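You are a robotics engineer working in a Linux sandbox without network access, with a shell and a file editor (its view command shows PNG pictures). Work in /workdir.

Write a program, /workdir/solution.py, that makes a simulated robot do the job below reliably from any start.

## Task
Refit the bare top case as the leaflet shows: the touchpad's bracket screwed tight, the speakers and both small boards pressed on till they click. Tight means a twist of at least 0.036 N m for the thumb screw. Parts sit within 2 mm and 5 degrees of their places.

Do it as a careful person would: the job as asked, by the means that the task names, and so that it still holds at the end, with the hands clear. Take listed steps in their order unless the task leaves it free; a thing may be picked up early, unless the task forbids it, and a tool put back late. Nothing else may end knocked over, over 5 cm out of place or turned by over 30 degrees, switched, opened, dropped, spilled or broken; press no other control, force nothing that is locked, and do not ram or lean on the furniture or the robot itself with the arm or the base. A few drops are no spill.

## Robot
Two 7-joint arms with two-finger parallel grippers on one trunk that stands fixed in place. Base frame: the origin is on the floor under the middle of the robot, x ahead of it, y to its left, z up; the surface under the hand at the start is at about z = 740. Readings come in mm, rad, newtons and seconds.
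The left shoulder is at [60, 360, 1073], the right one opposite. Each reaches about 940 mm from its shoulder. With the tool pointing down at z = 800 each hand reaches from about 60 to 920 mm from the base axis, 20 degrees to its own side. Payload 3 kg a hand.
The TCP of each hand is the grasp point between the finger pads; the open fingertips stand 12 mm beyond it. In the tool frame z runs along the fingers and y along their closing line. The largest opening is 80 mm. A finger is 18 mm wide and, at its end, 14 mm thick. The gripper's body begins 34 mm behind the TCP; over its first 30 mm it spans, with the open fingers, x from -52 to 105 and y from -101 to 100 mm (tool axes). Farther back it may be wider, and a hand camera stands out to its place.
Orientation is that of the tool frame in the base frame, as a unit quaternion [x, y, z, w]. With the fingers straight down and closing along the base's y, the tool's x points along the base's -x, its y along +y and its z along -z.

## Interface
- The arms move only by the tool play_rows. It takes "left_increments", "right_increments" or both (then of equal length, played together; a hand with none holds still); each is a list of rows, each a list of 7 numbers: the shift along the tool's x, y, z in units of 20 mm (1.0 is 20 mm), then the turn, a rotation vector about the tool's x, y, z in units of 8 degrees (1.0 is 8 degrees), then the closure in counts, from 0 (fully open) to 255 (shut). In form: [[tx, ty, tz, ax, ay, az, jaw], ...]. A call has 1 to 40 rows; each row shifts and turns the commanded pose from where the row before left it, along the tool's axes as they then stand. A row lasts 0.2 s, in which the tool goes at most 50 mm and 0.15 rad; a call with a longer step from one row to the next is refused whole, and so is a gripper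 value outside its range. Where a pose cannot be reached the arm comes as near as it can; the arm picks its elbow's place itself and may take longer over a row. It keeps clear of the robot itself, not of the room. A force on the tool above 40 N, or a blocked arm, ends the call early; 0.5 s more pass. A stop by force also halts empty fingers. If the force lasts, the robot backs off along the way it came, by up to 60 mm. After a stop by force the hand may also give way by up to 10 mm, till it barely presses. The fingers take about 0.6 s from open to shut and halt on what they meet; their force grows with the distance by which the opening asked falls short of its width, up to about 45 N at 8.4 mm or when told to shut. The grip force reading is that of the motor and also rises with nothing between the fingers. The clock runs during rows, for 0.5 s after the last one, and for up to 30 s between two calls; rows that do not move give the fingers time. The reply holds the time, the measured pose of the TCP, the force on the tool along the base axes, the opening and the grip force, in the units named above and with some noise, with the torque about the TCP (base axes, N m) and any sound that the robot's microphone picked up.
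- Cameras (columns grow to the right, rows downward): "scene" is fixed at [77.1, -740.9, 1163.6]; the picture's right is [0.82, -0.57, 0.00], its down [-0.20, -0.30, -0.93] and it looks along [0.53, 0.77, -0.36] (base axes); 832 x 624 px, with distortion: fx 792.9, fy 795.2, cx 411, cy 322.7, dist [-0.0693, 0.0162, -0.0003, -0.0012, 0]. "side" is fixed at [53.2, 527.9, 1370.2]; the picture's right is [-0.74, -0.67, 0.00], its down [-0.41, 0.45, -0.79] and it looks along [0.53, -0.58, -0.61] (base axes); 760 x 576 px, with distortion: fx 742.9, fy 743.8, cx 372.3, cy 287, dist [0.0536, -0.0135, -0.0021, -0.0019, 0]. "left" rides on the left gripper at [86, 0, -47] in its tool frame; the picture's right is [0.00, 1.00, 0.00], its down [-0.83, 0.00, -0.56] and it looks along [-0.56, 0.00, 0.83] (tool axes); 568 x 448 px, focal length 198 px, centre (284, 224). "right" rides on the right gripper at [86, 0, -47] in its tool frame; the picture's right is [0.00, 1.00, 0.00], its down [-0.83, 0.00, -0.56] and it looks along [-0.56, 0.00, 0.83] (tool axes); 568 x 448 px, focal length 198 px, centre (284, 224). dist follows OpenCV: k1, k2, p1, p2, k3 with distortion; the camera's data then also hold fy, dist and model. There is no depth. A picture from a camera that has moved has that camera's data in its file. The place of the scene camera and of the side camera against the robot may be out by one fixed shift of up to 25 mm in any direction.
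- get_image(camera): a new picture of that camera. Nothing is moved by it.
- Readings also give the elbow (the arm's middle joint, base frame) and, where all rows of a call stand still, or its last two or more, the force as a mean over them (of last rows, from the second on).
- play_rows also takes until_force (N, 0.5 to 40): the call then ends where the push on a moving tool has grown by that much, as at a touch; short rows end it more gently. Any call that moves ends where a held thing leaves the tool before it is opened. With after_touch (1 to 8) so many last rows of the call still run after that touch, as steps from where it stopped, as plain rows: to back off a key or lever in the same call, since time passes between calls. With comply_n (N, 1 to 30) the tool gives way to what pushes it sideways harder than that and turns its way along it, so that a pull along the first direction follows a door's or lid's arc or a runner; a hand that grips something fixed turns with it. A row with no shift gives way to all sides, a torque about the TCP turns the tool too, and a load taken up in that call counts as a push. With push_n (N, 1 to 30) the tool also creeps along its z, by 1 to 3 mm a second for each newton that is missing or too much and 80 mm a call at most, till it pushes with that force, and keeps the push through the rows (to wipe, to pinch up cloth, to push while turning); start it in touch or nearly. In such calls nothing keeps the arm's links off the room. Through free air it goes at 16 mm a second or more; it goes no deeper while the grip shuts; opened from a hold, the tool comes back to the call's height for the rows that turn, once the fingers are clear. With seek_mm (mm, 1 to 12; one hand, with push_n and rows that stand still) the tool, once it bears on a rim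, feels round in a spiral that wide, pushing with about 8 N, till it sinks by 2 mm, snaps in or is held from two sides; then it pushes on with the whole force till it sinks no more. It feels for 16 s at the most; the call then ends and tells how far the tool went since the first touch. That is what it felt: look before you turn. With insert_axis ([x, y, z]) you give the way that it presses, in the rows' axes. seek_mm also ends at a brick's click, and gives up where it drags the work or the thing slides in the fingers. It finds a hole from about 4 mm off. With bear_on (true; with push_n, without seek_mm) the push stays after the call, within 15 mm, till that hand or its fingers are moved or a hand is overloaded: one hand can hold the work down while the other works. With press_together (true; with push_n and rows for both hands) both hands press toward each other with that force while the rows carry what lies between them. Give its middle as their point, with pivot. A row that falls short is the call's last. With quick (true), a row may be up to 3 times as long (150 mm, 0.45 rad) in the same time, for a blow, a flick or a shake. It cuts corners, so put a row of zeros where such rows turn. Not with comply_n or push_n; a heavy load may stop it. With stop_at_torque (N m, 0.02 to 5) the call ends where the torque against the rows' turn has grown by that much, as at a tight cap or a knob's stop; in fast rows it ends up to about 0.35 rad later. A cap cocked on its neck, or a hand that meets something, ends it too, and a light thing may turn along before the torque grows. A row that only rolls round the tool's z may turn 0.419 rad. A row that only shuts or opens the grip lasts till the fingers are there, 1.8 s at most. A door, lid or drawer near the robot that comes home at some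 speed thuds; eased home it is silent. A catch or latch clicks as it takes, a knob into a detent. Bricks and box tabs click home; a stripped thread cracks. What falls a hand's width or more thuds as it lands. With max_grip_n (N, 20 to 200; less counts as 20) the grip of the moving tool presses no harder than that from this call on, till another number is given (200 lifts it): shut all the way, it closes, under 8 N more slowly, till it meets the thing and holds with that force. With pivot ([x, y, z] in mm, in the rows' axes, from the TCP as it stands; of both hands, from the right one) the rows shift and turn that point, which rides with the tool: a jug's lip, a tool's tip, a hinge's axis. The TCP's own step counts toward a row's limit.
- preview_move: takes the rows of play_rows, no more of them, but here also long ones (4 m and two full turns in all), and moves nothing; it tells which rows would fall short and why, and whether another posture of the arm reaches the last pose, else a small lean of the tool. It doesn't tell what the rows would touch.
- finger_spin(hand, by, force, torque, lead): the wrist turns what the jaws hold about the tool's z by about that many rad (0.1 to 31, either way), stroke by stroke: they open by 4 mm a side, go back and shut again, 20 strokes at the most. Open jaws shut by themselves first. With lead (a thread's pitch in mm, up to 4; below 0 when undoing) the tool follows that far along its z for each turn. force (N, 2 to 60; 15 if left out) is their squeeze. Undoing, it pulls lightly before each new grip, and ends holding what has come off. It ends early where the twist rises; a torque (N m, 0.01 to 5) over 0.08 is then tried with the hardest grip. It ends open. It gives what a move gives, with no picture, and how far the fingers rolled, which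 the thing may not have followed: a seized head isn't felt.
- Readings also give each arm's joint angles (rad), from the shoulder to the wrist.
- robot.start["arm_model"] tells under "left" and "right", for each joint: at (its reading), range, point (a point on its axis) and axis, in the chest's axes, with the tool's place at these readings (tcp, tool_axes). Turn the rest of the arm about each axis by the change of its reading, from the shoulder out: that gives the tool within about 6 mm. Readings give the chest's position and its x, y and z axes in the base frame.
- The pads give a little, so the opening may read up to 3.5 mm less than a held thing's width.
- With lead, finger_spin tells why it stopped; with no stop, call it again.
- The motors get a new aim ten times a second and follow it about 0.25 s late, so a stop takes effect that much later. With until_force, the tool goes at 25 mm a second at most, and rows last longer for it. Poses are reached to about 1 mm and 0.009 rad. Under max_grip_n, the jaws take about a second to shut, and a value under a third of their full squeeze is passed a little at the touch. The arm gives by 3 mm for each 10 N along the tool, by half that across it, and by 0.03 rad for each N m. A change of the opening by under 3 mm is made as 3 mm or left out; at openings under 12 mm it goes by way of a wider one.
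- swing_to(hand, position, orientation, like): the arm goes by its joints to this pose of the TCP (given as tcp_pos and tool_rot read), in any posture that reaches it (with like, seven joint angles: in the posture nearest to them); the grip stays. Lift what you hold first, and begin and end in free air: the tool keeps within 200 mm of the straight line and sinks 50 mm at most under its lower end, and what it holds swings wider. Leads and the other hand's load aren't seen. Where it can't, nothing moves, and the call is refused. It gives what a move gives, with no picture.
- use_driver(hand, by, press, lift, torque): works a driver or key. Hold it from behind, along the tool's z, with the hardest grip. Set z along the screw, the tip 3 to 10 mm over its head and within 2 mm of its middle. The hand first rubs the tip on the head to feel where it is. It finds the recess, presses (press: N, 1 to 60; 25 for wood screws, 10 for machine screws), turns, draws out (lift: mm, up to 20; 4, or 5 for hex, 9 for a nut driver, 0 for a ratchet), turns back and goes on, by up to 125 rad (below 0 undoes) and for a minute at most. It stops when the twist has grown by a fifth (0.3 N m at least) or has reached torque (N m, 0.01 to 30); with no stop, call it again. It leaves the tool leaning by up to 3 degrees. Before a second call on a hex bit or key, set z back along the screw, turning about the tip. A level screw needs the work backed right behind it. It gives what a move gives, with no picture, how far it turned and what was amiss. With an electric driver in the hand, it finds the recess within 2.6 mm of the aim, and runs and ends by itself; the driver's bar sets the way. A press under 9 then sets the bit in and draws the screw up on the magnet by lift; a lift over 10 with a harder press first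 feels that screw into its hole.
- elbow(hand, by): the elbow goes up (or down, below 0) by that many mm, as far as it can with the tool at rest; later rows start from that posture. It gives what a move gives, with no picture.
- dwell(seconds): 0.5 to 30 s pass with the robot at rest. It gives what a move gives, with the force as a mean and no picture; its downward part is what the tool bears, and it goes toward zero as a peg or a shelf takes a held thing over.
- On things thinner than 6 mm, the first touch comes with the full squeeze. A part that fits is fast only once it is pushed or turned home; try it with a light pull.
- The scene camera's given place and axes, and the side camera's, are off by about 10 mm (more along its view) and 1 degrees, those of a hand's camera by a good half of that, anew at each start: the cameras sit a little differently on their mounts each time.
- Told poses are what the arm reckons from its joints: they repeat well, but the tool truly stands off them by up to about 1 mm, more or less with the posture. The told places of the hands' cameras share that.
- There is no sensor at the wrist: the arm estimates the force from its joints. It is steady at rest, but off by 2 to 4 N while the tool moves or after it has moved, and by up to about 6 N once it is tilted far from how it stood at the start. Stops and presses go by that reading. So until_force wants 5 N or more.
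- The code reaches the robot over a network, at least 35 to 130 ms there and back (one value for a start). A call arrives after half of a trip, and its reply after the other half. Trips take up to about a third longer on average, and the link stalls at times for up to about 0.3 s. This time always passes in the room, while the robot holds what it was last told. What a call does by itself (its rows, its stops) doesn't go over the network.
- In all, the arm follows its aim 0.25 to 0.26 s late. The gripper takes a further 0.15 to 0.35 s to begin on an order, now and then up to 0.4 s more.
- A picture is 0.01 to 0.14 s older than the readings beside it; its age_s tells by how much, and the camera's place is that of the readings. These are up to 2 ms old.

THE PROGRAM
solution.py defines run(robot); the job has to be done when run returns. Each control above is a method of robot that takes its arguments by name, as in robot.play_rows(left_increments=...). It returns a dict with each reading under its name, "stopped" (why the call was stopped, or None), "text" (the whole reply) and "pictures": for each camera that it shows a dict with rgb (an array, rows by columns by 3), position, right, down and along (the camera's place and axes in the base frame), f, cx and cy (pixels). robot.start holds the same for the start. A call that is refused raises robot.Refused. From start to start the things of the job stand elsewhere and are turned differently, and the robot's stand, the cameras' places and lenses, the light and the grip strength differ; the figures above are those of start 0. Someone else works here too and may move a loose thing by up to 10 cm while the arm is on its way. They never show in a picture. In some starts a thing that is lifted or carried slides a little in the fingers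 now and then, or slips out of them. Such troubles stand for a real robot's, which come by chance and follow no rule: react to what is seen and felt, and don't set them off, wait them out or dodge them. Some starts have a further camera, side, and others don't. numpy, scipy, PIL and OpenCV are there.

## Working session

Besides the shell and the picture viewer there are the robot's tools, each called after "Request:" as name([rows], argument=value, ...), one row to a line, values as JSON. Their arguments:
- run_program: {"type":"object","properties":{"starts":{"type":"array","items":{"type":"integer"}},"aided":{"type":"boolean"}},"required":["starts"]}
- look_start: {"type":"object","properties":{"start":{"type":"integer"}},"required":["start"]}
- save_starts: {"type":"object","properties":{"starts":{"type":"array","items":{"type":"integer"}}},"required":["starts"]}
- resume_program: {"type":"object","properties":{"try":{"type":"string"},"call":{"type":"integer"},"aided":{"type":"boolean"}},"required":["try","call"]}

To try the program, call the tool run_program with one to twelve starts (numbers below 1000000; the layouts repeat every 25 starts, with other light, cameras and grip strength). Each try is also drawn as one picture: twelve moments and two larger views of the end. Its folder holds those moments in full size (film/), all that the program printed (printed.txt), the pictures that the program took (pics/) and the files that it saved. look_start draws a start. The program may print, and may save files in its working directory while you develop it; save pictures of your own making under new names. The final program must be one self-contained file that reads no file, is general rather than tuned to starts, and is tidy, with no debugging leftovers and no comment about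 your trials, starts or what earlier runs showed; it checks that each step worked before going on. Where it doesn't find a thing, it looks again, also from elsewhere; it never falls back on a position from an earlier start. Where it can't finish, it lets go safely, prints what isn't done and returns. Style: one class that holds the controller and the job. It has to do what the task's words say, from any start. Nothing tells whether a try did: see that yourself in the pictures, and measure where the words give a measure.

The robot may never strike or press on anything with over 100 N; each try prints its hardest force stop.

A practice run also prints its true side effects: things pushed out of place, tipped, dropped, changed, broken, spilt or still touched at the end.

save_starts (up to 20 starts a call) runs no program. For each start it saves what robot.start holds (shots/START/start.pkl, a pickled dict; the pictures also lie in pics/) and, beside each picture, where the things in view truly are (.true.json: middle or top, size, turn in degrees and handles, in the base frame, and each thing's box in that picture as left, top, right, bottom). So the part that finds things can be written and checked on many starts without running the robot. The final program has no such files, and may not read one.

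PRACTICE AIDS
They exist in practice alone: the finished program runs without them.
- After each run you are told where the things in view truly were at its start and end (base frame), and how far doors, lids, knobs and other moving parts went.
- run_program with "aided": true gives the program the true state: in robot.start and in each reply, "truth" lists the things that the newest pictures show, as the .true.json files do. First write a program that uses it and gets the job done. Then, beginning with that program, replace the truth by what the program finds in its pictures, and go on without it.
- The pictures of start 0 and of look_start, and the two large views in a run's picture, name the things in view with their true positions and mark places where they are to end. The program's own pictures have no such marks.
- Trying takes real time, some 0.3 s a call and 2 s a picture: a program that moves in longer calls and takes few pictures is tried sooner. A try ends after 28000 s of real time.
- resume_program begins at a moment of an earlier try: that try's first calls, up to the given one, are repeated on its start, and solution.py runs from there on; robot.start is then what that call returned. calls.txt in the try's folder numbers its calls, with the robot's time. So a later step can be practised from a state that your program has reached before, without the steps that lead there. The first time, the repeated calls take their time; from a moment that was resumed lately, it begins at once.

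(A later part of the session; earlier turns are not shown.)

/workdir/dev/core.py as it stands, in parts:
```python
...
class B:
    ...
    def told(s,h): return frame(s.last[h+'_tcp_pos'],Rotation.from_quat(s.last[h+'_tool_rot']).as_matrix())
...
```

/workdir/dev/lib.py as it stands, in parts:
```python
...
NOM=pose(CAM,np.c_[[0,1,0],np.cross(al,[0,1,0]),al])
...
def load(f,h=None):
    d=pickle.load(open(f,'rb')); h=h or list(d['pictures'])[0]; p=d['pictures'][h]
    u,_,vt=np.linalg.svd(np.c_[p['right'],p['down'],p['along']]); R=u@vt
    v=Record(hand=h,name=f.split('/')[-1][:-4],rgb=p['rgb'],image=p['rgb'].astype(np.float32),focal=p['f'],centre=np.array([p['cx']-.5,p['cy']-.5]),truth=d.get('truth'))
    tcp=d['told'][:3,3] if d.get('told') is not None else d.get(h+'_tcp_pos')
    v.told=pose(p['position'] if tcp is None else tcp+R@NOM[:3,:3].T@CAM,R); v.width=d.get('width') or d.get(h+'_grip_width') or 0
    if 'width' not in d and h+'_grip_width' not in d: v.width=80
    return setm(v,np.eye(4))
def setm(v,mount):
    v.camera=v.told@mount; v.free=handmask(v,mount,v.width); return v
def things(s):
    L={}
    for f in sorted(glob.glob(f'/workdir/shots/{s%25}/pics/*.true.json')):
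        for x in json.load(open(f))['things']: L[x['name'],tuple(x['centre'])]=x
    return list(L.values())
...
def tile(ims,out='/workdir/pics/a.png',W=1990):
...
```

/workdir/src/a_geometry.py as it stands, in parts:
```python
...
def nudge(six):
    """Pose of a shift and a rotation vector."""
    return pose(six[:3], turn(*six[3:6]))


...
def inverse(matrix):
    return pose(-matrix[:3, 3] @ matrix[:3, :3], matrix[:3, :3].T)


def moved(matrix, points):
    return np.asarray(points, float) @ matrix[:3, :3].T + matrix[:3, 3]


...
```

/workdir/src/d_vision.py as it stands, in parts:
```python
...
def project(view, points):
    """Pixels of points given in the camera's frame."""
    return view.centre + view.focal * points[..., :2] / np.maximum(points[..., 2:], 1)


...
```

```bash
cd /workdir; cat dev/core.py dev/e6.py dev/dims.py dev/t4.py
```

```text
import math, pickle, time
import numpy as np, cv2
from scipy.spatial.transform import Rotation
SIDE={'left':1,'right':-1}
CAM=np.array([86.,0,-47]); TIP=12.3
def turn(*v): return Rotation.from_rotvec(np.radians(v)).as_matrix()
def frame(p,R=np.eye(3)):
    T=np.eye(4); T[:3,:3]=R; T[:3,3]=p; return T
DOWN=np.diag([-1.,1,-1])
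def tool(yaw,lean=0): return turn(0,0,yaw)@turn(0,lean,0)@DOWN
def up(T,d): return frame([0,0,d])@T
def split(h,T):
    q=Rotation.from_matrix(T[:3,:3]@DOWN).as_quat()
    yaw=math.degrees(2*math.atan2(q[2],q[3]))
    mid=math.degrees(math.atan2(T[1,3]-360*SIDE[h],T[0,3]-60))-45*SIDE[h]
    yaw=mid+(yaw-mid+180)%360-180
    return yaw,Rotation.from_matrix(turn(0,0,-yaw)@T[:3,:3]@DOWN).as_rotvec(degrees=True),yaw-mid
def stretch(h,T):
    d=T[:3,3]-207*T[:3,2]-[60,360*SIDE[h],1073]; a=d@T[:3,2]
    return math.hypot(a,np.linalg.norm(d-a*T[:3,2])-88)
LOG=open('log.txt','w')
def log(*a): print(*a,file=LOG,flush=True)
class B:
    def __init__(s,robot):
        s.r=robot; s.last=robot.start; s.cmd={h:s.told(h) for h in SIDE}; s.jaw={h:int(round(255*max(0,1-s.last[h+'_grip_width']/79.8))) for h in SIDE}
    def told(s,h): return frame(s.last[h+'_tcp_pos'],Rotation.from_quat(s.last[h+'_tool_rot']).as_matrix())
    def need(s,h,A,B,v):
        ya,ta,_=split(h,A); yb,tb,_=split(h,B)
        return max(np.linalg.norm(B[:3,3]-A[:3,3])/v,math.hypot(yb-ya,np.linalg.norm(tb-ta))/7.8)
    def path(s,h,A,B,us):
        ya,ta,_=split(h,A); yb,tb,_=split(h,B)
        return [frame(A[:3,3]+u*(B[:3,3]-A[:3,3]),turn(0,0,ya+u*(yb-ya))@turn(*(ta+u*(tb-ta)))@DOWN) for u in us]
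    def say(s,h,tag=''):
        L=s.last; M=s.told(h); T=s.cmd[h]; e=M[:3,3]-T[:3,3]; er=Rotation.from_matrix(M[:3,:3]@T[:3,:3].T).as_rotvec(degrees=True)
        extra=[l for l in L['text'].split('\n') if not l.startswith(('left_','right_','t:','chest','truth'))]
        log(f"{tag:10s}",h[0],L['t'],np.round(M[:3,3],1),'yaw',round(split(h,M)[0],1),'e',np.round(e,1),np.round(er,1),'F',L.get(h+'_mean force',L[h+'_ft_force']),'T',L[h+'_ft_torque'],'w',L[h+'_grip_width'],L[h+'_gripper_force'],' | '.join(extra)[:600])
    def go(s,v=45,still=0,tag='go',opt={},**goal):
        n=max(1,math.ceil(max(s.need(h,s.cmd[h],T,v) for h,T in goal.items())+0.3))
        us=[*(np.arange(1,n+1)/(n+0.3)),1]+[1]*still; rows={}
        for h,T in goal.items():
            A=s.cmd[h]; rows[h]=[]
            for Q in s.path(h,A,T,us):
                D=np.linalg.inv(A)@Q; A=Q
                rows[h].append([*map(float,np.round(D[:3,3]/20,6)),*map(float,np.round(Rotation.from_matrix(D[:3,:3]).as_rotvec(degrees=True)/8,6)),s.jaw[h]])
            s.cmd[h]=T
        for i in range(0,len(us),40):
            s.last=s.r.play_rows(**{h+'_increments':r[i:i+40] for h,r in rows.items()},**opt)
            if s.last['stopped']: break
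        for h,T in goal.items():
            s.say(h,tag); M=s.told(h)
            if s.last['stopped'] or np.linalg.norm(M[:3,3]-T[:3,3])>3: s.cmd[h]=M
    def exact(s,h,T,tag='exact'):
        s.go(**{h:T},still=2,tag=tag)
        for i in range(2):
            e=T[:3,3]-s.told(h)[:3,3]
            if np.linalg.norm(e[:2])<0.3: break
            s.go(**{h:frame(e)@s.cmd[h]},still=1,tag=tag+'+')
    def still(s,h,n=3,tag='still',**opt):
        s.last=s.r.play_rows(**{h+'_increments':[[0,0,0,0,0,0,s.jaw[h]]]*n},**opt); s.say(h,tag)
    def grip(s,h,w,n=3,**opt):
        s.jaw[h]=int(round(255*(1-w/80))); s.still(h,n,'grip',**opt)
    def down(s,h,d,f=5,v=3):
        s.go(**{h:up(s.cmd[h],-d)},v=v,tag='down',opt=dict(until_force=f))
    def pic(s,h,name):
        r=s.r.get_image(camera=h); p=r['pictures'][h]
        pickle.dump({'pictures':{h:p},'told':s.told(h) if h in SIDE else None,'width':s.last.get(h+'_grip_width'),'truth':r.get('truth')},open(name+'.pkl','wb'))
        cv2.imwrite(name+'.png',p['rgb'][:,:,::-1])
        return r.get('truth')
    def truth(s,name,near=None):
        tr=s.r.get_image(camera='scene')['truth']
        out=[t for t in tr if t['name']==name and (near is None or np.linalg.norm(np.array(t['centre'][:2])-near[:2])<25)]
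        log('   TRUTH',[(t['name'],t['centre'],t['yaw'],t['tilt'],t['foot_top_z']) for t in out]); return out
PARK={h:frame([400,430*SIDE[h],980],tool(-20*SIDE[h])) for h in SIDE}
def casec(tr):
    b=[t for t in tr if t['name']=='steel bracket'][0]['centre']; return np.array([b[0]+45,b[1]-250,752.])
def run(robot):
    b=B(robot); h='right'; D=b.told(h); xy=[556.9,-84.5]
    b.say(h,'start')
    shut,wide=255,int(255*(1-14.5/80))
    def stroke(a,dz):
        n=math.ceil(a/23)
        r=[[0,0,0,0,0,0,wide]]+[[0,0,dz/n/20,0,0,-a/8/n,wide]]*n+[[0,0,0,0,0,0,shut]]+[[0,0,0.5*a/360/n/20,0,0,a/8/n,shut]]*n
        b.last=robot.play_rows(right_increments=r); b.say(h,'stroke')
    b.jaw[h]=255
    b.last=robot.play_rows(right_increments=[[0,0,0,0,0,45/8/3,255]]*3); b.say(h,'turn')
    b.jaw[h]=wide; b.still(h,1); b.cmd[h]=b.told(h); b.go(right=frame([*xy,752+9.2+TIP],tool(-45)))
    for k in range(19):
        stroke(90,0)
        if k%6==0: b.truth('thumb screw',D[:3,3])
    def spin(tq,by=1.5):
        b.jaw[h]=wide; b.still(h,1); b.cmd[h]=b.told(h); b.go(right=frame([*xy,752+6.5+TIP],tool(43)))
        b.last=robot.finger_spin(hand=h,by=by,force=15,torque=tq,lead=0.5); b.say(h,f'spin{tq}'); txt=b.last['text']; st=b.last['stopped']; b.truth('thumb screw',D[:3,3])
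        return st or 'twist' in txt or 'tight' in txt or 'torque' in txt.replace('ft_torque','')
    for k in range(10):
        if spin(0.05): break
    b.pic(h,'t0')
    for tq in (0.05,0.07,0.1,0.15,0.25): spin(tq)
    b.jaw[h]=wide; b.still(h,1); b.cmd[h]=b.told(h); b.go(right=frame([*xy,752+6.5+TIP],tool(-43)))
    for k in range(2): stroke(90,0); b.truth('thumb screw',D[:3,3])
from lib import *
def fitdims(make,d,free,sights,own=(.3,.3,.3,.03,.03,.03),reaches=(4,3,2,1.5,1.5),posespread=(3,3,1,1,1,3)):
    """sights: list of (view, key); poses: dict key->pose (global POSE)"""
    d={k:v+1e-3*(i+1)/7 for i,(k,v) in enumerate(d.items())}; keys=sorted({k for v,k in sights},key=str); nf=len(free)
    x=np.zeros(6*len(keys)+6*len(sights)); sp=np.r_[np.tile(posespread,len(keys)),np.tile(own,len(sights))]
    def cams(x):
        P={k:POSE[k]@nudge(x[6*i:6*i+6]) for i,k in enumerate(keys)}; o=x[6*len(keys):].reshape(-1,6)
        return [inverse(v.camera@nudge(oo))@P[k] for (v,k),oo in zip(sights,o)]
    for reach in reaches:
        F=make(d); J=np.stack([(make({**d,k:d[k]+1e-5}).edges[:,:3]-F.edges[:,:3])/1e-5 for k in free],-1); obs=[]
        for (v,k),T in zip(sights,cams(x)):
            P,u,n=visible(v,F,T); dd=np.linalg.norm(P[:,None]-F.edges[None,:,:3],axis=2); idx=dd.argmin(1); ok=dd.min(1)<1e-6
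            o,c=trace(v,u,n,reach) if len(P) else (np.zeros(0),)*2
            obs.append((idx[ok],n[ok],((u*n).sum(1)+o)[ok],np.clip((c-2)/5,0,1)[ok]))
        def res(y):
            P=F.edges[:,:3]+J@y[:nf]
            return np.concatenate([(project(v,moved(T,P[i]))*n).sum(1)-f for (v,k),T,(i,n,f,w) in zip(sights,cams(y[nf:]),obs)])
        y=np.r_[np.zeros(nf),x]; e=res(y); S=np.stack([(res(y+s)-e)/.01 for s in .01*np.eye(len(y))],1); tr=np.concatenate([o[3] for o in obs]); K=np.r_[np.ones(nf)*1.0,1/sp**2]; ch=0*y
        for wd in(reach/2,reach/3,reach/4,reach/4,reach/4):
            w=tr/(1+((e+S@ch)/wd)**2); ch=-np.linalg.solve(S.T@(S*w[:,None])+np.diag(K),S.T@(w*e)+K*y)
        x=x+ch[nf:]; d={**d,**{k:d[k]+c for k,c in zip(free,ch[:nf])}}
    print({k:round(float(v),2) for k,v in d.items()},'med',np.median(np.abs(e+S@ch)).round(2),len(e))
    return d,cams(x),{k:POSE[k]@nudge(x[6*i:6*i+6]) for i,k in enumerate(keys)}
POSE={}
from dims import *
cal=pickle.load(open('cal.pkl','rb')); m={'right':cal[25,'right'][:6],'left':np.array([-1.9,1.55,-10.2,.2,-.3,.1])}
vs=[load(f) for f in sorted(glob.glob('/workdir/runs/00[45]_start25/[PQDE]*.pkl'))]
for v in vs: setm(v,nudge(m[v.hand]))
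N={'steel bracket':'bracket','keyboard support bar':'bar','speaker':'speaker','power button board':'power','port board':'port','touchpad':'touchpad'}
ims=[]
for n in sys.argv[1:]:
    sights=[]
    for i,t in enumerate(things(25)):
        if N.get(t['name'])!=n: continue
        POSE[i]=level(*t['centre'][:2],756,t['yaw']+90); F=build(n,DIMS[n])
        for v in vs:
            if np.linalg.norm(v.camera[:3,3]-POSE[i][:3,3])<150 and len(visible(v,F,inverse(v.camera)@POSE[i])[0])>0.4*len(F.edges): sights.append((v,i))
    print(n,[v.name for v,k in sights])
    d,cams,P=fitdims(lambda d:build(n,d),DIMS[n],list(DIMS[n]),sights,own=(1,1,1,.05,.05,.05),posespread=(2,2,1,.2,.2,1))
    for k in P: print(six_of(inverse(POSE[k])@P[k]))
    for (v,k),T in list(zip(sights,cams))[:4]: ims.append(overlay(v,build(n,d),v.camera@T,-640,6))
tile(ims)
```

```bash
cd /workdir/dev; time python3 t4.py bracket bar; ls ../runs/007_start1 ../runs/008_start13 ../runs/004_start25 ../runs/005_start25; cat e4.py e5.py
```

```text
bracket ['Q2', 'E1', 'E2', 'E4', 'E5', 'E6', 'E8']
{'a': 26.93, 'b': 60.75, 't': 0.95, 'hx': 17.93, 'hy': 54.29, 'hr': 1.88, 'pr': 1.61, 'wy': 17.94, 'wa': 9.86, 'wb': 9.86, 'sy': -18.06, 'sa': 2.11, 'sb': 18.08, 'fx': 26.02, 'fh': 29.87, 'fz': 6.28} med 0.16 1483
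[ 0.52 -0.92  0.18  0.03  0.03  0.07]
bar ['P9', 'D1', 'D10', 'D6', 'D8']
{'a': 7.76, 'b': 84.57, 't': 1.31, 'hy': 77.68, 'hr': 2.06, 'fx': 7.39, 'fh': 59.58, 'fz': 7.18} med 0.21 660
[ 0.56 -0.24  0.34  0.11 -0.05  0.24]
../runs/004_start25:
L0.pkl
L0.png
L1.pkl
L1.png
L10.pkl
L10.png
L2.pkl
L2.png
L3.pkl
L3.png
L4.pkl
L4.png
L5.pkl
L5.png
L6.pkl
L6.png
L7.pkl
L7.png
L8.pkl
L8.png
L9.pkl
L9.png
P0.pkl
P0.png
P1.pkl
P1.png
P2.pkl
P2.png
P3.pkl
P3.png
P4.pkl
P4.png
P5.pkl
P5.png
P6.pkl
P6.png
P7.pkl
P7.png
P8.pkl
P8.png
P9.pkl
P9.png
Q0.pkl
Q0.png
Q1.pkl
Q1.png
Q2.pkl
Q2.png
Q3.pkl
Q3.png
Q4.pkl
Q4.png
Q5.pkl
Q5.png
T.pkl
T.png
calls.txt
film
film.png
pics
printed.txt
solution.py

../runs/005_start25:
C0.pkl
C0.png
C1.pkl
C1.png
C10.pkl
C10.png
C11.pkl
C11.png
C12.pkl
C12.png
C13.pkl
C13.png
C14.pkl
C14.png
C15.pkl
C15.png
C2.pkl
C2.png
C3.pkl
C3.png
C4.pkl
C4.png
C5.pkl
C5.png
C6.pkl
C6.png
C7.pkl
C7.png
C8.pkl
C8.png
C9.pkl
C9.png
D0.pkl
D0.png
D1.pkl
D1.png
D10.pkl
D10.png
D2.pkl
D2.png
D3.pkl
D3.png
D4.pkl
D4.png
D5.pkl
D5.png
D6.pkl
D6.png
D7.pkl
D7.png
D8.pkl
D8.png
D9.pkl
D9.png
E0.pkl
E0.png
E1.pkl
E1.png
E2.pkl
E2.png
E3.pkl
E3.png
E4.pkl
E4.png
E5.pkl
E5.png
E6.pkl
E6.png
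E7.pkl
E7.png
E8.pkl
E8.png
E9.pkl
E9.png
G0.pkl
G0.png
G1.pkl
G1.png
G2.pkl
G2.png
G3.pkl
G3.png
GS0.pkl
GS0.png
GS1.pkl
GS1.png
GS2.pkl
GS2.png
GS3.pkl
GS3.png
calls.txt
film
film.png
pics
printed.txt
solution.py

../runs/007_start1:
K0_left.pkl
K0_right.pkl
K1_left.pkl
K1_right.pkl
K2_left.pkl
K2_right.pkl
K3_left.pkl
K3_right.pkl
K4_left.pkl
K4_right.pkl
O1_0.pkl
O1_1.pkl
O2_0.pkl
O2_1.pkl
O3_0.pkl
O3_1.pkl
O4_0.pkl
O4_1.pkl
O5_0.pkl
O5_1.pkl
S_left.pkl
S_right.pkl
calls.txt
film
film.png
pics
printed.txt
solution.py

../runs/008_start13:
bar0.pkl
bar0.png
bar1.pkl
bar1.png
bar2.pkl
bar2.png
bar3.pkl
bar3.png
br0.pkl
br0.png
br1.pkl
br1.png
br2.pkl
br2.png
br3.pkl
br3.png
calls.txt
film
film.png
log.txt
pad0.pkl
pad0.png
pad1.pkl
pad1.png
pad2.pkl
pad2.png
pad3.pkl
pad3.png
pics
port0.pkl
port0.png
port1.pkl
port1.png
port2.pkl
port2.png
port3.pkl
port3.png
pow0.pkl
pow0.png
pow1.pkl
pow1.png
pow2.pkl
pow2.png
pow3.pkl
pow3.png
printed.txt
s0.pkl
s0.png
s1.pkl
s1.png
s2.pkl
s2.png
s3.pkl
s3.png
s4.pkl
s4.png
s5.pkl
s5.png
solution.py
spk0.pkl
spk0.png
spk1.pkl
spk1.png
spk2.pkl
spk2.png
spk3.pkl
spk3.png
import math, pickle, time
import numpy as np, cv2
from scipy.spatial.transform import Rotation
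SIDE={'left':1,'right':-1}
CAM=np.array([86.,0,-47])
def turn(*v): return Rotation.from_rotvec(np.radians(v)).as_matrix()
def frame(p,R=np.eye(3)):
    T=np.eye(4); T[:3,:3]=R; T[:3,3]=p; return T
DOWN=np.diag([-1.,1,-1])
def tool(yaw,lean=0): return turn(0,0,yaw)@turn(0,lean,0)@DOWN
def split(h,T):
    q=Rotation.from_matrix(T[:3,:3]@DOWN).as_quat()
    yaw=math.degrees(2*math.atan2(q[2],q[3]))
    mid=math.degrees(math.atan2(T[1,3]-360*SIDE[h],T[0,3]-60))-45*SIDE[h]
    yaw=mid+(yaw-mid+180)%360-180
    return yaw,Rotation.from_matrix(turn(0,0,-yaw)@T[:3,:3]@DOWN).as_rotvec(degrees=True),yaw-mid
def stretch(h,T):
    d=T[:3,3]-207*T[:3,2]-[60,360*SIDE[h],1073]; a=d@T[:3,2]
    return math.hypot(a,np.linalg.norm(d-a*T[:3,2])-88)
class B:
    def __init__(s,robot):
        s.r=robot; s.last=robot.start; s.cmd={h:s.told(h) for h in SIDE}; s.jaw={h:0 for h in SIDE}; s.log=[]
    def told(s,h): return frame(s.last[h+'_tcp_pos'],Rotation.from_quat(s.last[h+'_tool_rot']).as_matrix())
    def need(s,h,A,B):
        ya,ta,_=split(h,A); yb,tb,_=split(h,B)
        return max(np.linalg.norm(B[:3,3]-A[:3,3])/45,math.hypot(yb-ya,np.linalg.norm(tb-ta))/7.8)
    def path(s,h,A,B,us):
        ya,ta,_=split(h,A); yb,tb,_=split(h,B)
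        return [frame(A[:3,3]+u*(B[:3,3]-A[:3,3]),turn(0,0,ya+u*(yb-ya))@turn(*(ta+u*(tb-ta)))@DOWN) for u in us]
    def go(s,**goal):
        n=max(1,math.ceil(max(s.need(h,s.cmd[h],T) for h,T in goal.items())+0.3))
        us=[*(np.arange(1,n+1)/(n+0.3)),1]; rows={}
        for h,T in goal.items():
            A=s.cmd[h]; rows[h]=[]
            for Q in s.path(h,A,T,us):
                D=np.linalg.inv(A)@Q; A=Q
                rows[h].append([*map(float,D[:3,3]/20),*map(float,Rotation.from_matrix(D[:3,:3]).as_rotvec(degrees=True)/8),s.jaw[h]])
            s.cmd[h]=T
        for i in range(0,len(us),40):
            s.last=s.r.play_rows(**{h+'_increments':r[i:i+40] for h,r in rows.items()})
        for h,T in goal.items():
            M=s.told(h); e=M[:3,3]-T[:3,3]; er=Rotation.from_matrix(M[:3,:3]@T[:3,:3].T).as_rotvec(degrees=True)
            print(h,np.round(T[:3,3]),'rel yaw',round(split(h,T)[2]),'stretch',round(stretch(h,T)),'err',np.round(e,1),np.round(er,1),s.last[h+'_joint angles'],s.last['t'],s.last['stopped'])
            if s.last['stopped'] or np.linalg.norm(e)>3: s.cmd[h]=M
    def pic(s,h,name):
        r=s.r.get_image(camera=h); p=r['pictures'][h]
        pickle.dump({'pictures':{h:p},'told':s.told(h),'joints':s.last[h+'_joint angles'],'width':s.last[h+'_grip_width'],'truth':r.get('truth')},open(name+'.pkl','wb'))
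def run(robot):
    b=B(robot); tr=robot.start['truth']
    board=[t for t in tr if t['name']=='steel bracket'][0]['centre']; C=np.array([board[0]+45,board[1]-250,752.])
    def cam(p,yaw,lean):
        R=tool(yaw,lean); return frame(C+p-R@CAM,R)
    park={h:frame([400,430*SIDE[h],980],tool(-20*SIDE[h])) for h in SIDE}
    b.go(left=cam([-110,290,220],0,15),right=cam([-110,-290,220],0,15)); b.pic('left','S_left'); b.pic('right','S_right')
    for h,o in(('right','left'),('left','right')):
        sd=SIDE[h]
        b.go(**{h:cam([-130,20*sd,200],0,15),o:park[o]}); b.pic(h,f'K0_{h}')
        for i,yaw in enumerate((0,-60*sd,-120*sd)):
            b.go(**{h:frame(C+[-50,0,75],tool(yaw,0))}); b.pic(h,f'K{i+1}_{h}')
        b.go(**{h:frame(C+[-50,50*sd,50],tool(-90*sd,-15))}); b.pic(h,f'K4_{h}')
        k=0
        for t in tr:
            if t['name'] not in('thumb screw','touchpad'): continue
            k+=1; p=np.array(t['centre'])
            if (p[1]>C[1]+30)!=(h=='left') and t['name']!='touchpad': continue
            if t['name']=='touchpad' and h!='left': continue
            yaw=math.degrees(math.atan2(p[1]-360*sd,p[0]-60))
            far=p[0]>C[0]+40 or math.hypot(p[1]-360*sd,p[0]-60)>690
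            z=60 if t['name']=='touchpad' else 40
            R=tool(yaw+(-70*sd if far else 0),0)
            for j,(d,R) in enumerate(((60 if not far else 40,R),(0,R))):
                T=frame(p+[0,0,z]-d*R[:,0],R)
                while stretch(h,T)>708: T[:2,3]-=5*np.array([math.cos(math.radians(yaw)),math.sin(math.radians(yaw))])
                if j==0 and np.linalg.norm(T[:3,3]-b.cmd[h][:3,3])>150: U=T.copy(); U[2,3]+=40; b.go(**{h:U})
                b.go(**{h:T}); b.pic(h,f'O{k}_{j}')
        U=b.cmd[h].copy(); U[2,3]+=60; b.go(**{h:U})
def run(robot):
    b=B(robot); tr=robot.start['truth']; C=casec(tr)
    def get(n): return [t for t in tr if t['name']==n]
    def carry(h,t,off,tipz,gy,w,dest,dz,tag,press=0):
        psi=t['yaw']+90; p=np.array(t['centre'],float); p[2]=tipz+TIP
        G=frame(p+turn(0,0,psi)@[*off,0],tool(psi+gy))
        b.jaw[h]=int(255*(1-(w+14)/80))
        b.go(**{h:up(G,50)}); b.exact(h,up(G,12)); b.go(**{h:up(b.cmd[h],-12)},v=6,still=1); b.pic(h,tag+'0')
        b.grip(h,0,4); b.go(**{h:up(b.cmd[h],35)},v=15); 
        D=frame([C[0]+dest[0]+off[0],C[1]+dest[1]+off[1],p[2]+dz],tool(gy))
        b.go(**{h:up(D,35)}); b.exact(h,up(D,10)); b.pic(h,tag+'1')
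        b.down(h,14); b.pic(h,tag+'2')
        if press:
            b.still(h,10,'press',push_n=10); b.still(h,10,'press',push_n=press); b.go(**{h:b.told(h)},tag='x') if 0 else None
        b.grip(h,w+8,3); b.cmd[h]=b.cmd[h] if not press else b.told(h)
        b.go(**{h:up(b.cmd[h],35)},v=15); b.pic(h,tag+'3'); b.truth(t['name'])
    b.go(right=PARK['right'])
    carry('left',get('touchpad')[0],(0,18),757.5,-90,14,(-50.1,0),0,'pad')
    carry('left',get('steel bracket')[0],(0,0),758.5,-90,54,(-50.1,0),-1.3,'br')
    b.go(left=PARK['left'])
    h='right'
    for k,(t,hole) in enumerate(zip(get('thumb screw')[:1],[(-68.1,-54.5)])):
        p=np.array(t['centre'],float); p[2]=755.6+TIP
        G=frame(p,tool(0)); b.jaw[h]=int(255*(1-26/80))
        b.go(**{h:up(G,50)}); b.exact(h,up(G,12)); b.go(**{h:up(b.cmd[h],-12)},v=6,still=1); b.pic(h,'s0')
        b.grip(h,0,4); b.go(**{h:up(b.cmd[h],35)},v=15); b.pic(h,'s1')
        D=frame([C[0]+hole[0],C[1]+hole[1],p[2]+6.7],tool(0))
        b.go(**{h:up(D,35)}); b.exact(h,up(D,6)); b.pic(h,'s2'); b.down(h,12); b.pic(h,'s3')
        for by in(1.,3.,10.,31.,31.):
            b.last=robot.finger_spin(hand=h,by=by,force=15,torque=0.05,lead=0.45); b.say(h,'spin'); log(b.last[h+'_joint angles']); b.truth('thumb screw',D[:3,3])
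        b.pic(h,'s4')
        b.cmd[h]=b.told(h); b.jaw[h]=int(255*(1-b.last[h+'_grip_width']/80)); b.go(**{h:up(b.cmd[h],35)},v=15); b.pic(h,'s5')
    carry('right',get('port board')[0],(0,-7.5),759.5,90,13,(-31,-105),-2.5,'port',25)
    carry('right',get('power button board')[0],(0,4.5),759.5,90,13,(-31,105),-2.5,'pow',25)
    carry('right',get('keyboard support bar')[0],(0,0),758.5,90,16,(46,0),-3.5,'bar')
    b.go(right=PARK['right'])
    carry('left',get('speaker')[0],(0,0),759.5,-90,16.5,(-70,105),-2.5,'spk',25)
    b.go(left=PARK['left'])
real	0m0.802s
user	0m1.179s
sys	0m0.138s
```

View /workdir/start0/pics/000_scene.png

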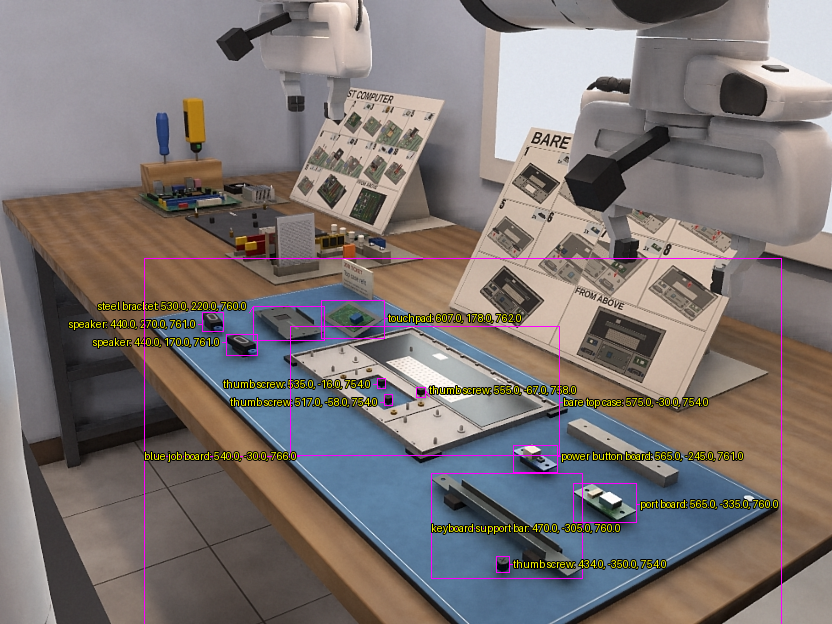

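View /workdir/start0/pics/000_left.png

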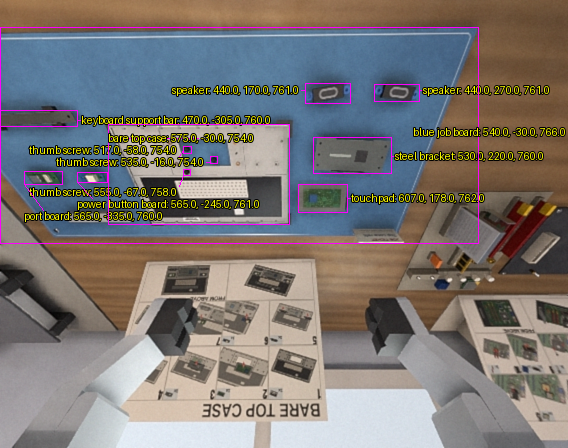

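View /workdir/pics/a.png

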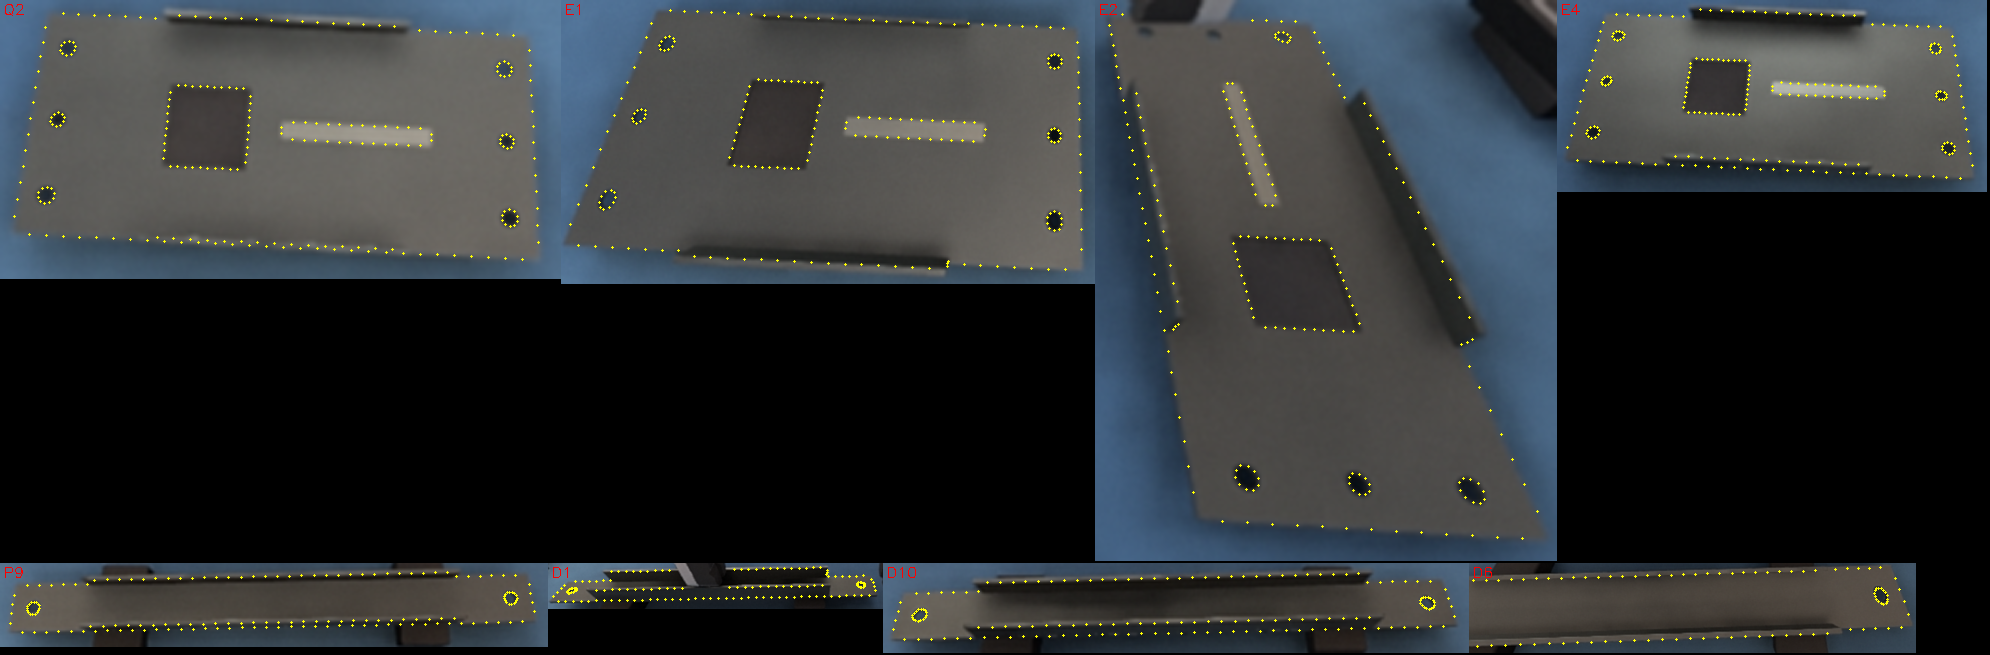

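```bash
cd /workdir; python3 - <<'E'
import json,glob,numpy as np
for s in range(25):
    L={}
    for f in sorted(glob.glob(f'shots/{s}/pics/*.true.json')):
        for x in json.load(open(f))['things']: L[x['name'],tuple(x['centre'])]=x
    L=list(L.values())
    b=[x for x in L if x['name']=='steel bracket'][0]['centre']; C=np.array([b[0]+45,b[1]-250,0])
    o=f"{s:2d} C{C[0]:.0f},{C[1]:.0f} "
    for x in L:
        c=np.array(x['centre'])-C
        if x['name']=='touchpad': o+=f" PAD({c[0]:.0f},{c[1]:.0f},{c[2]:.0f}) y{x['yaw']+90:.0f} t{x['tilt']:.0f} |"
    for x in L:
        c=np.array(x['centre'])-C
        if x['name']=='thumb screw': o+=f" ({c[0]:.0f},{c[1]:.0f},{c[2]:.0f})"+(f"t{x['tilt']:.0f}" if x['tilt']>3 else '')
    print(o)
E
cat shots/0/pics/000_scene.true.json | head -c 1500
```

```text
 0 C575,-30  PAD(32,208,762) y180 t20 | (-58,-28,754) (-141,-320,754) (-40,14,754) (-20,-37,758)
 1 C675,-30  PAD(44,-18,761) y141 t0 | (-65,33,753)t90 (-64,-32,754) (-19,-159,754) (81,-366,754)
 2 C725,20  PAD(74,-22,762) y-2 t4 | (-195,-17,754) (-141,-121,754) (-39,-180,754) (56,-361,754)
 3 C625,20  PAD(75,174,760) y126 t7 | (121,-328,754) (89,-351,754) (-168,-112,754) (28,-346,754)
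 4 C775,-30  PAD(36,291,760) y18 t7 | (40,-254,754) (-190,-46,754) (99,-398,745)t90 (40,-302,754)
 5 C675,-30  PAD(59,305,758) y7 t3 | (-15,52,758) (-147,-13,754) (-158,-60,754) (-24,-13,758)
 6 C675,70  PAD(72,241,762) y-78 t9 | (-70,-108,758) (-225,-159,746) (103,-367,754) (27,-288,754)
 7 C625,120  PAD(75,218,762) y38 t9 | (-156,-109,754) (-203,-268,754) (-70,-115,758) (113,-293,754)
 8 C625,20  PAD(90,185,760) y154 t5 | (-5,113,759) (-115,27,754)t180 (-193,-304,754) (-60,-401,745)t90
 9 C675,70  PAD(54,159,761) y-53 t8 | (-39,-71,758) (-137,-348,754) (120,-319,754) (144,-284,746)
10 C675,70  PAD(20,-75,762) y152 t4 | (146,-237,745)t90 (-217,-229,745)t90 (163,-310,745)t90 (-152,-277,754)
11 C675,-80  PAD(124,18,757) y190 t6 | (105,-248,754) (-48,-185,754) (3,-114,759)t180 (-29,-399,746)
12 C675,-30  PAD(113,185,756) y197 t2 | (-82,-113,758) (111,-181,754) (7,7,759) (-49,-365,754)
13 C625,-30  PAD(115,219,755) y26 t0 | (-152,-97,754) (26,-386,754) (-145,-65,754) (-165,-314,754)
14 C675,120  PAD(72,280,759) y59 t11 | (-11,-121,758) (-58,-340,754) (-7,-69,759) (149,-220,746)
15 C725,120  PAD(42,121,763) y4 t0 | (-101,-381,754) (-102,-1,753)t90 (-75,-341,754) (-172,-172,754)
16 C775,70  PAD(59,305,757) y-53 t3 | (145,-293,746) (-175,-131,754) (86,-174,754) (-132,-63,754)
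17 C625,120  PAD(119,22,759) y86 t11 | (32,-397,746) (119,-384,754) (-60,-113,758) (-151,-303,754)
18 C625,20  PAD(63,286,755) y89 t0 | (-132,-28,754) (-45,-388,754) (142,-264,744)t45 (-76,-115,757)t90
19 C775,120  PAD(61,293,757) y-77 t6 | (-141,-66,754) (-115,-52,754) (38,-377,754) (105,-245,754)
20 C725,70  PAD(68,184,761) y73 t6 | (-179,-240,754) (-160,-15,754) (24,-236,754) (77,-159,754)
21 C625,-30  PAD(66,7,762) y-48 t2 | (-232,-155,746)t180 (-200,-294,754) (57,-198,754) (10,-350,754)
22 C725,20  PAD(101,18,762) y-50 t11 | (-144,-148,754) (-146,-35,754) (-177,-343,754) (-33,-167,754)t180
23 C625,-30  PAD(118,196,756) y187 t2 | (-60,-96,758) (-171,-191,754) (10,-387,754) (-21,-78,758)
24 C575,-80  PAD(75,-11,762) y213 t3 | (-38,-31,754) (-38,-163,754) (-90,-50,758) (-171,-282,754)
{"time_s": 0.0, "things": [{"name": "touchpad", "centre": [607.0, 178.0, 762.0], "size": [92.0, 52.0, 15.0], "yaw": 90.0, "tilt": 20, "foot_top_z": [746.0, 778.0], "box": [321, 300, 384, 338]}, {"name": "steel bracket", "centre": [530.0, 220.0, 760.0], "size": [122.0, 54.0, 8.0], "yaw": -93.0, "tilt": 0, "foot_top_z": [756.0, 764.0], "box": [253, 306, 324, 340]}, {"name": "keyboard support bar", "centre": [470.0, -305.0, 760.0], "size": [170.0, 16.0, 8.0], "yaw": -88.0, "tilt": 0, "foot_top_z": [756.0, 764.0], "box": [431, 473, 582, 578]}, {"name": "thumb screw", "centre": [517.0, -58.0, 754.0], "size": [10.0, 10.0, 11.0], "yaw": 4.0, "tilt": 0, "foot_top_z": [748.0, 759.0], "box": [384, 394, 392, 405]}, {"name": "thumb screw", "centre": [434.0, -350.0, 754.0], "size": [10.0, 10.0, 11.0], "yaw": -64.0, "tilt": 0, "foot_top_z": [748.0, 759.0], "box": [496, 556, 509, 572]}, {"name": "thumb screw", "centre": [535.0, -16.0, 754.0], "size": [10.0, 10.0, 11.0], "yaw": -160.0, "tilt": 0, "foot_top_z":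 [748.0, 759.0], "box": [377, 378, 385, 388]}, {"name": "thumb screw", "centre": [555.0, -67.0, 758.0], "size": [10.0, 10.0, 11.0], "yaw": 69.0, "tilt": 0, "foot_top_z": [752.0, 763.0], "box": [416, 387, 425, 397]}, {"name": "speaker", "centre": [440.0, 170.0, 761.0], "size": [65.0, 17.0, 10.0], "yaw": -82.0, "tilt": 0, "foot_top_z": [756.0, 765.0], "box": [226, 334, 257, 355]}, {"name": "speaker", "centre": [440.0, 270.0, 761.0], "size": [65.0, 17.0, 10.0], "yaw": -96.0, "tilt": 0, "fo
```

```bash
cd /workdir/dev; cat > t5.py <<'E'
from lib import *
cal=pickle.load(open('cal.pkl','rb')); print({k:np.round(v,1).tolist() for k,v in list(cal.items())[:2]})
ims=[]
for s in (8,11):
  for n in ('S_left','K0_right','S_right'):
    v=load(f'/workdir/runs/007_start{s}/{n}.pkl'); ims.append(v.rgb[::-1,::-1,::-1].copy())
tile(ims,W=1710)
E
python3 t5.py; cat t3.py
```

```text
{(1, 'right'): [1.4, 2.8, 3.3, -0.2, 0.2, -0.2, 0.1, 0.0, 0.2, 0.0, -0.0, 0.1], (1, 'left'): [-5.7, 0.7, 13.5, -0.1, -0.0, 0.1, -0.1, 0.1, -0.1, 0.1, 0.0, -0.0]}
from lib import *
cal=pickle.load(open('cal.pkl','rb')); ims=[]
def corners(v,T):
    out=[]
    for name,px in C.items(): pass
def fing(w,p):
    xa,xb,zt,zb,t,t2=p; E=[]
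    for s in(-1,1):
        a,b,c=s*w/2,s*(w/2+t),s*(w/2+t2)
        E+=[line((xa,a+s*2,zb),(xa,c,zb),step=1),line((xa,b,zt),(xa,b,zb),step=1),line((xa,a,zt),(xa,b,zt),step=1),line((xb,a,zt),(xb,b,zt),step=1),line((xa,b,zt),(xb,b,zt),step=1.5),line((xa,a,zt),(xa/2,a,zt),step=1),line((xb,a,zt),(xb/2,a,zt),step=1),line((xa,a,zt),(xa,a,zt+4),step=1),line((xa,c,zt+2),(xa,c,zb),step=1)]
    return np.vstack(E)
vs=[]
for s in (1,4,8,10,11,15,18,21):
    for h in('right','left'):
        for n in('K0','S','K1','K2','K3','K4'):
            v=load(f'/workdir/runs/007_start{s}/{n}_{h}.pkl'); setm(v,nudge(cal[s,h][:6])); v.free[:]=True; v.key=(s,h); v.to=inverse(v.camera)@v.told@inverse(NOM); vs.append(v)
keys=sorted({v.key for v in vs}); p=np.array([9.03,-9.01,-4.52,9.61,10.03,14.07]); off={k:np.zeros(3) for k in keys}
def E_of(p,w):
    E=fing(w,p0); return E
for it,reach in enumerate((4,3,2,2,1.5,1.5)):
    p0=p.copy(); n0=len(fing(80,p0)); 
    J=np.stack([(lambda d:(fing(80,p0+d)[:,:3]-fing(80,p0)[:,:3])/1e-4)(1e-4*np.eye(6)[i]) for i in range(6)],-1); E=fing(80,p0); obs=[]
    for v in vs:
        P=E[:,:3]+off[v.key]; u=project(v,moved(v.to,P)); t=project(v,moved(v.to,P+.1*E[:,3:6]))-u; n=(t/np.linalg.norm(t,axis=1)[:,None])[:,::-1]*(1,-1)
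        o,c=trace(v,u,n,reach); obs.append((n,(u*n).sum(1)+o,np.clip((c-2)/5,0,1)))
    def res(x):
        P=E[:,:3]+J@x[:6]; o=dict(zip(keys,x[6:].reshape(-1,3)))
        return np.concatenate([((project(v,moved(v.to,P+o[v.key]))*n).sum(1)-f)*w for v,(n,f,w) in zip(vs,obs)]+[x[6:]*.3])
    r=least_squares(res,np.r_[np.zeros(6),np.concatenate([off[k] for k in keys])],loss='cauchy',f_scale=reach/4,max_nfev=8); p=p0+r.x[:6]; off=dict(zip(keys,r.x[6:].reshape(-1,3))); print(p,np.median(np.abs(r.fun)))
for k in keys: print(k,off[k],'case z',cal[k][8].round(2))
for i in (60,74,51,29):
    v=vs[i]; im=overlay(v,shape(mark(fing(80,p))),v.told@inverse(NOM)@pose(off[v.key]),8,14); W=im.shape[1]; ims+=[im[:,:490],im[:,W-490:]]
tile(ims)
```

View /workdir/pics/a.png

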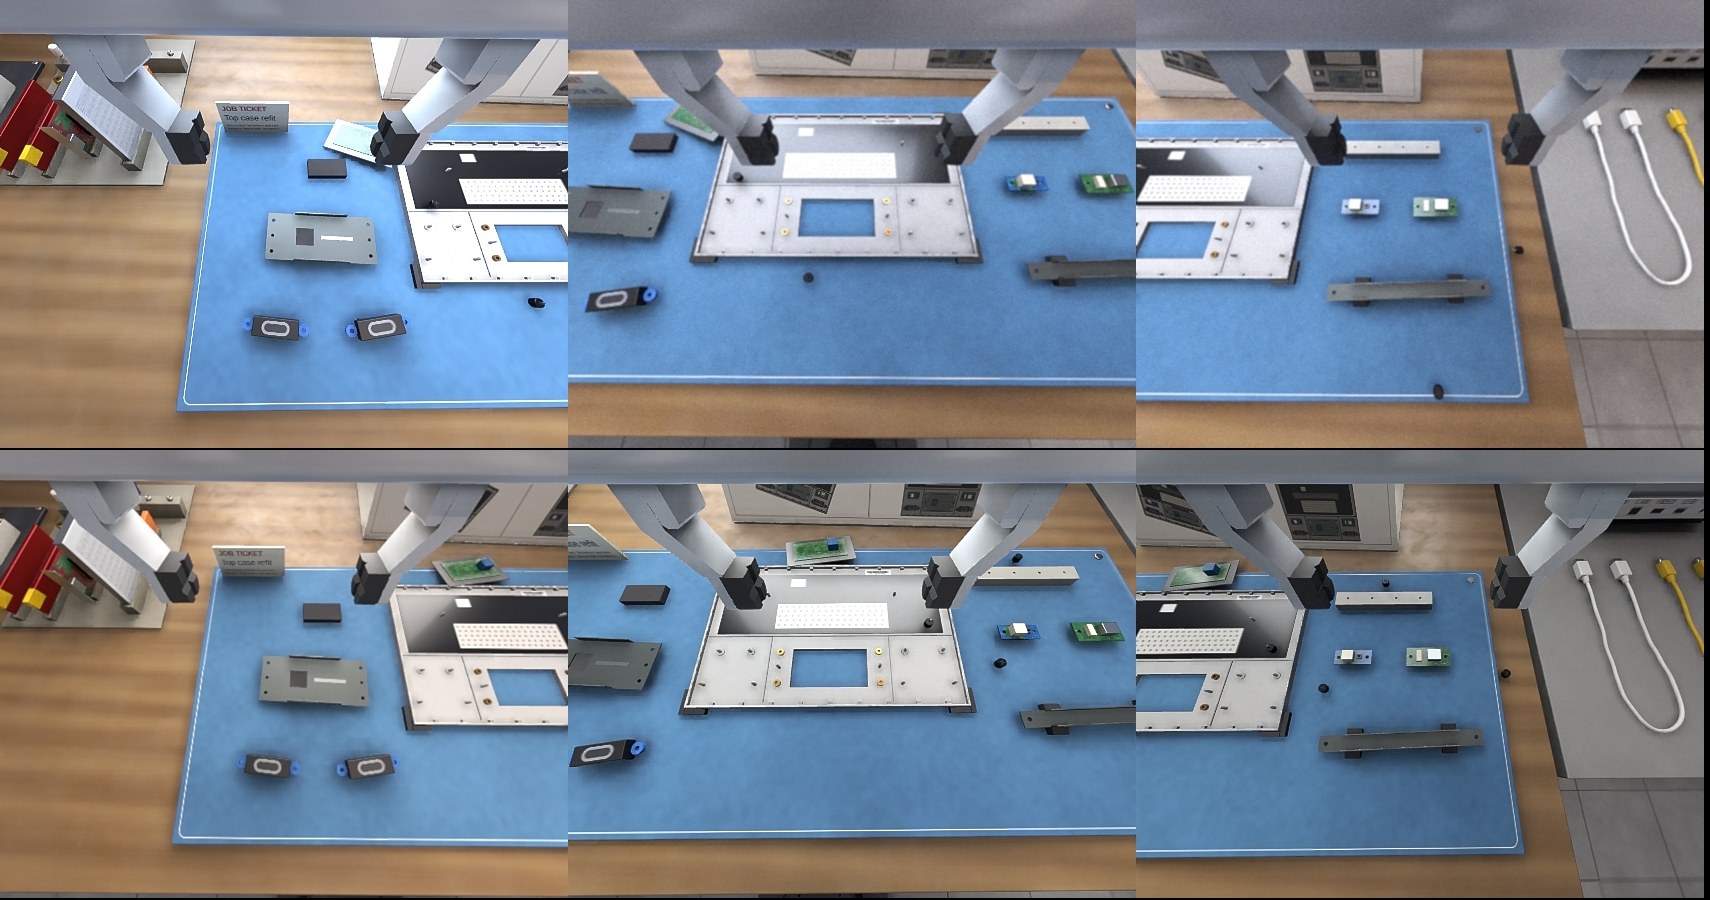

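```bash
cd /workdir/dev; cat > t5.py <<'E'
from lib import *
cal=pickle.load(open('cal.pkl','rb'))
ims=[]
for s in (1,4,8,10,11,15,18,21):
  for f in sorted(glob.glob(f'/workdir/runs/007_start{s}/O[2-5]_*.pkl')):
    v=load(f); setm(v,nudge(cal[s,v.hand][:6]))
    T=[t for t in things(s) if t['name']=='thumb screw']; tcp=(v.told@inverse(NOM))[:3,3]
    if f.endswith('_0.pkl'):
        w=load(f.replace('_0.pkl','_1.pkl')); tcp=(w.told@inverse(NOM))[:3,3]
    t=min(T,key=lambda t:np.linalg.norm(tcp-t['centre']))
    p=moved(inverse(v.camera),t['centre']); u=project(v,p); r=13*198.5/p[2]
    M=np.array([[-r/80,0,u[0]+r],[0,-r/80,u[1]+r]])
    im=cv2.warpAffine(v.rgb[:,:,::-1],M,(160,160),flags=cv2.INTER_CUBIC|cv2.WARP_INVERSE_MAP)
    im=(255*(im/255.)**0.7).astype(np.uint8)
    cv2.putText(im,f"{s} t{t['tilt']} d{np.linalg.norm(p):.0f}",(3,12),0,0.4,(0,0,255),1); ims.append(im)
tile(ims,W=1600)
E
python3 t5.py
```

```text
(no output)
```

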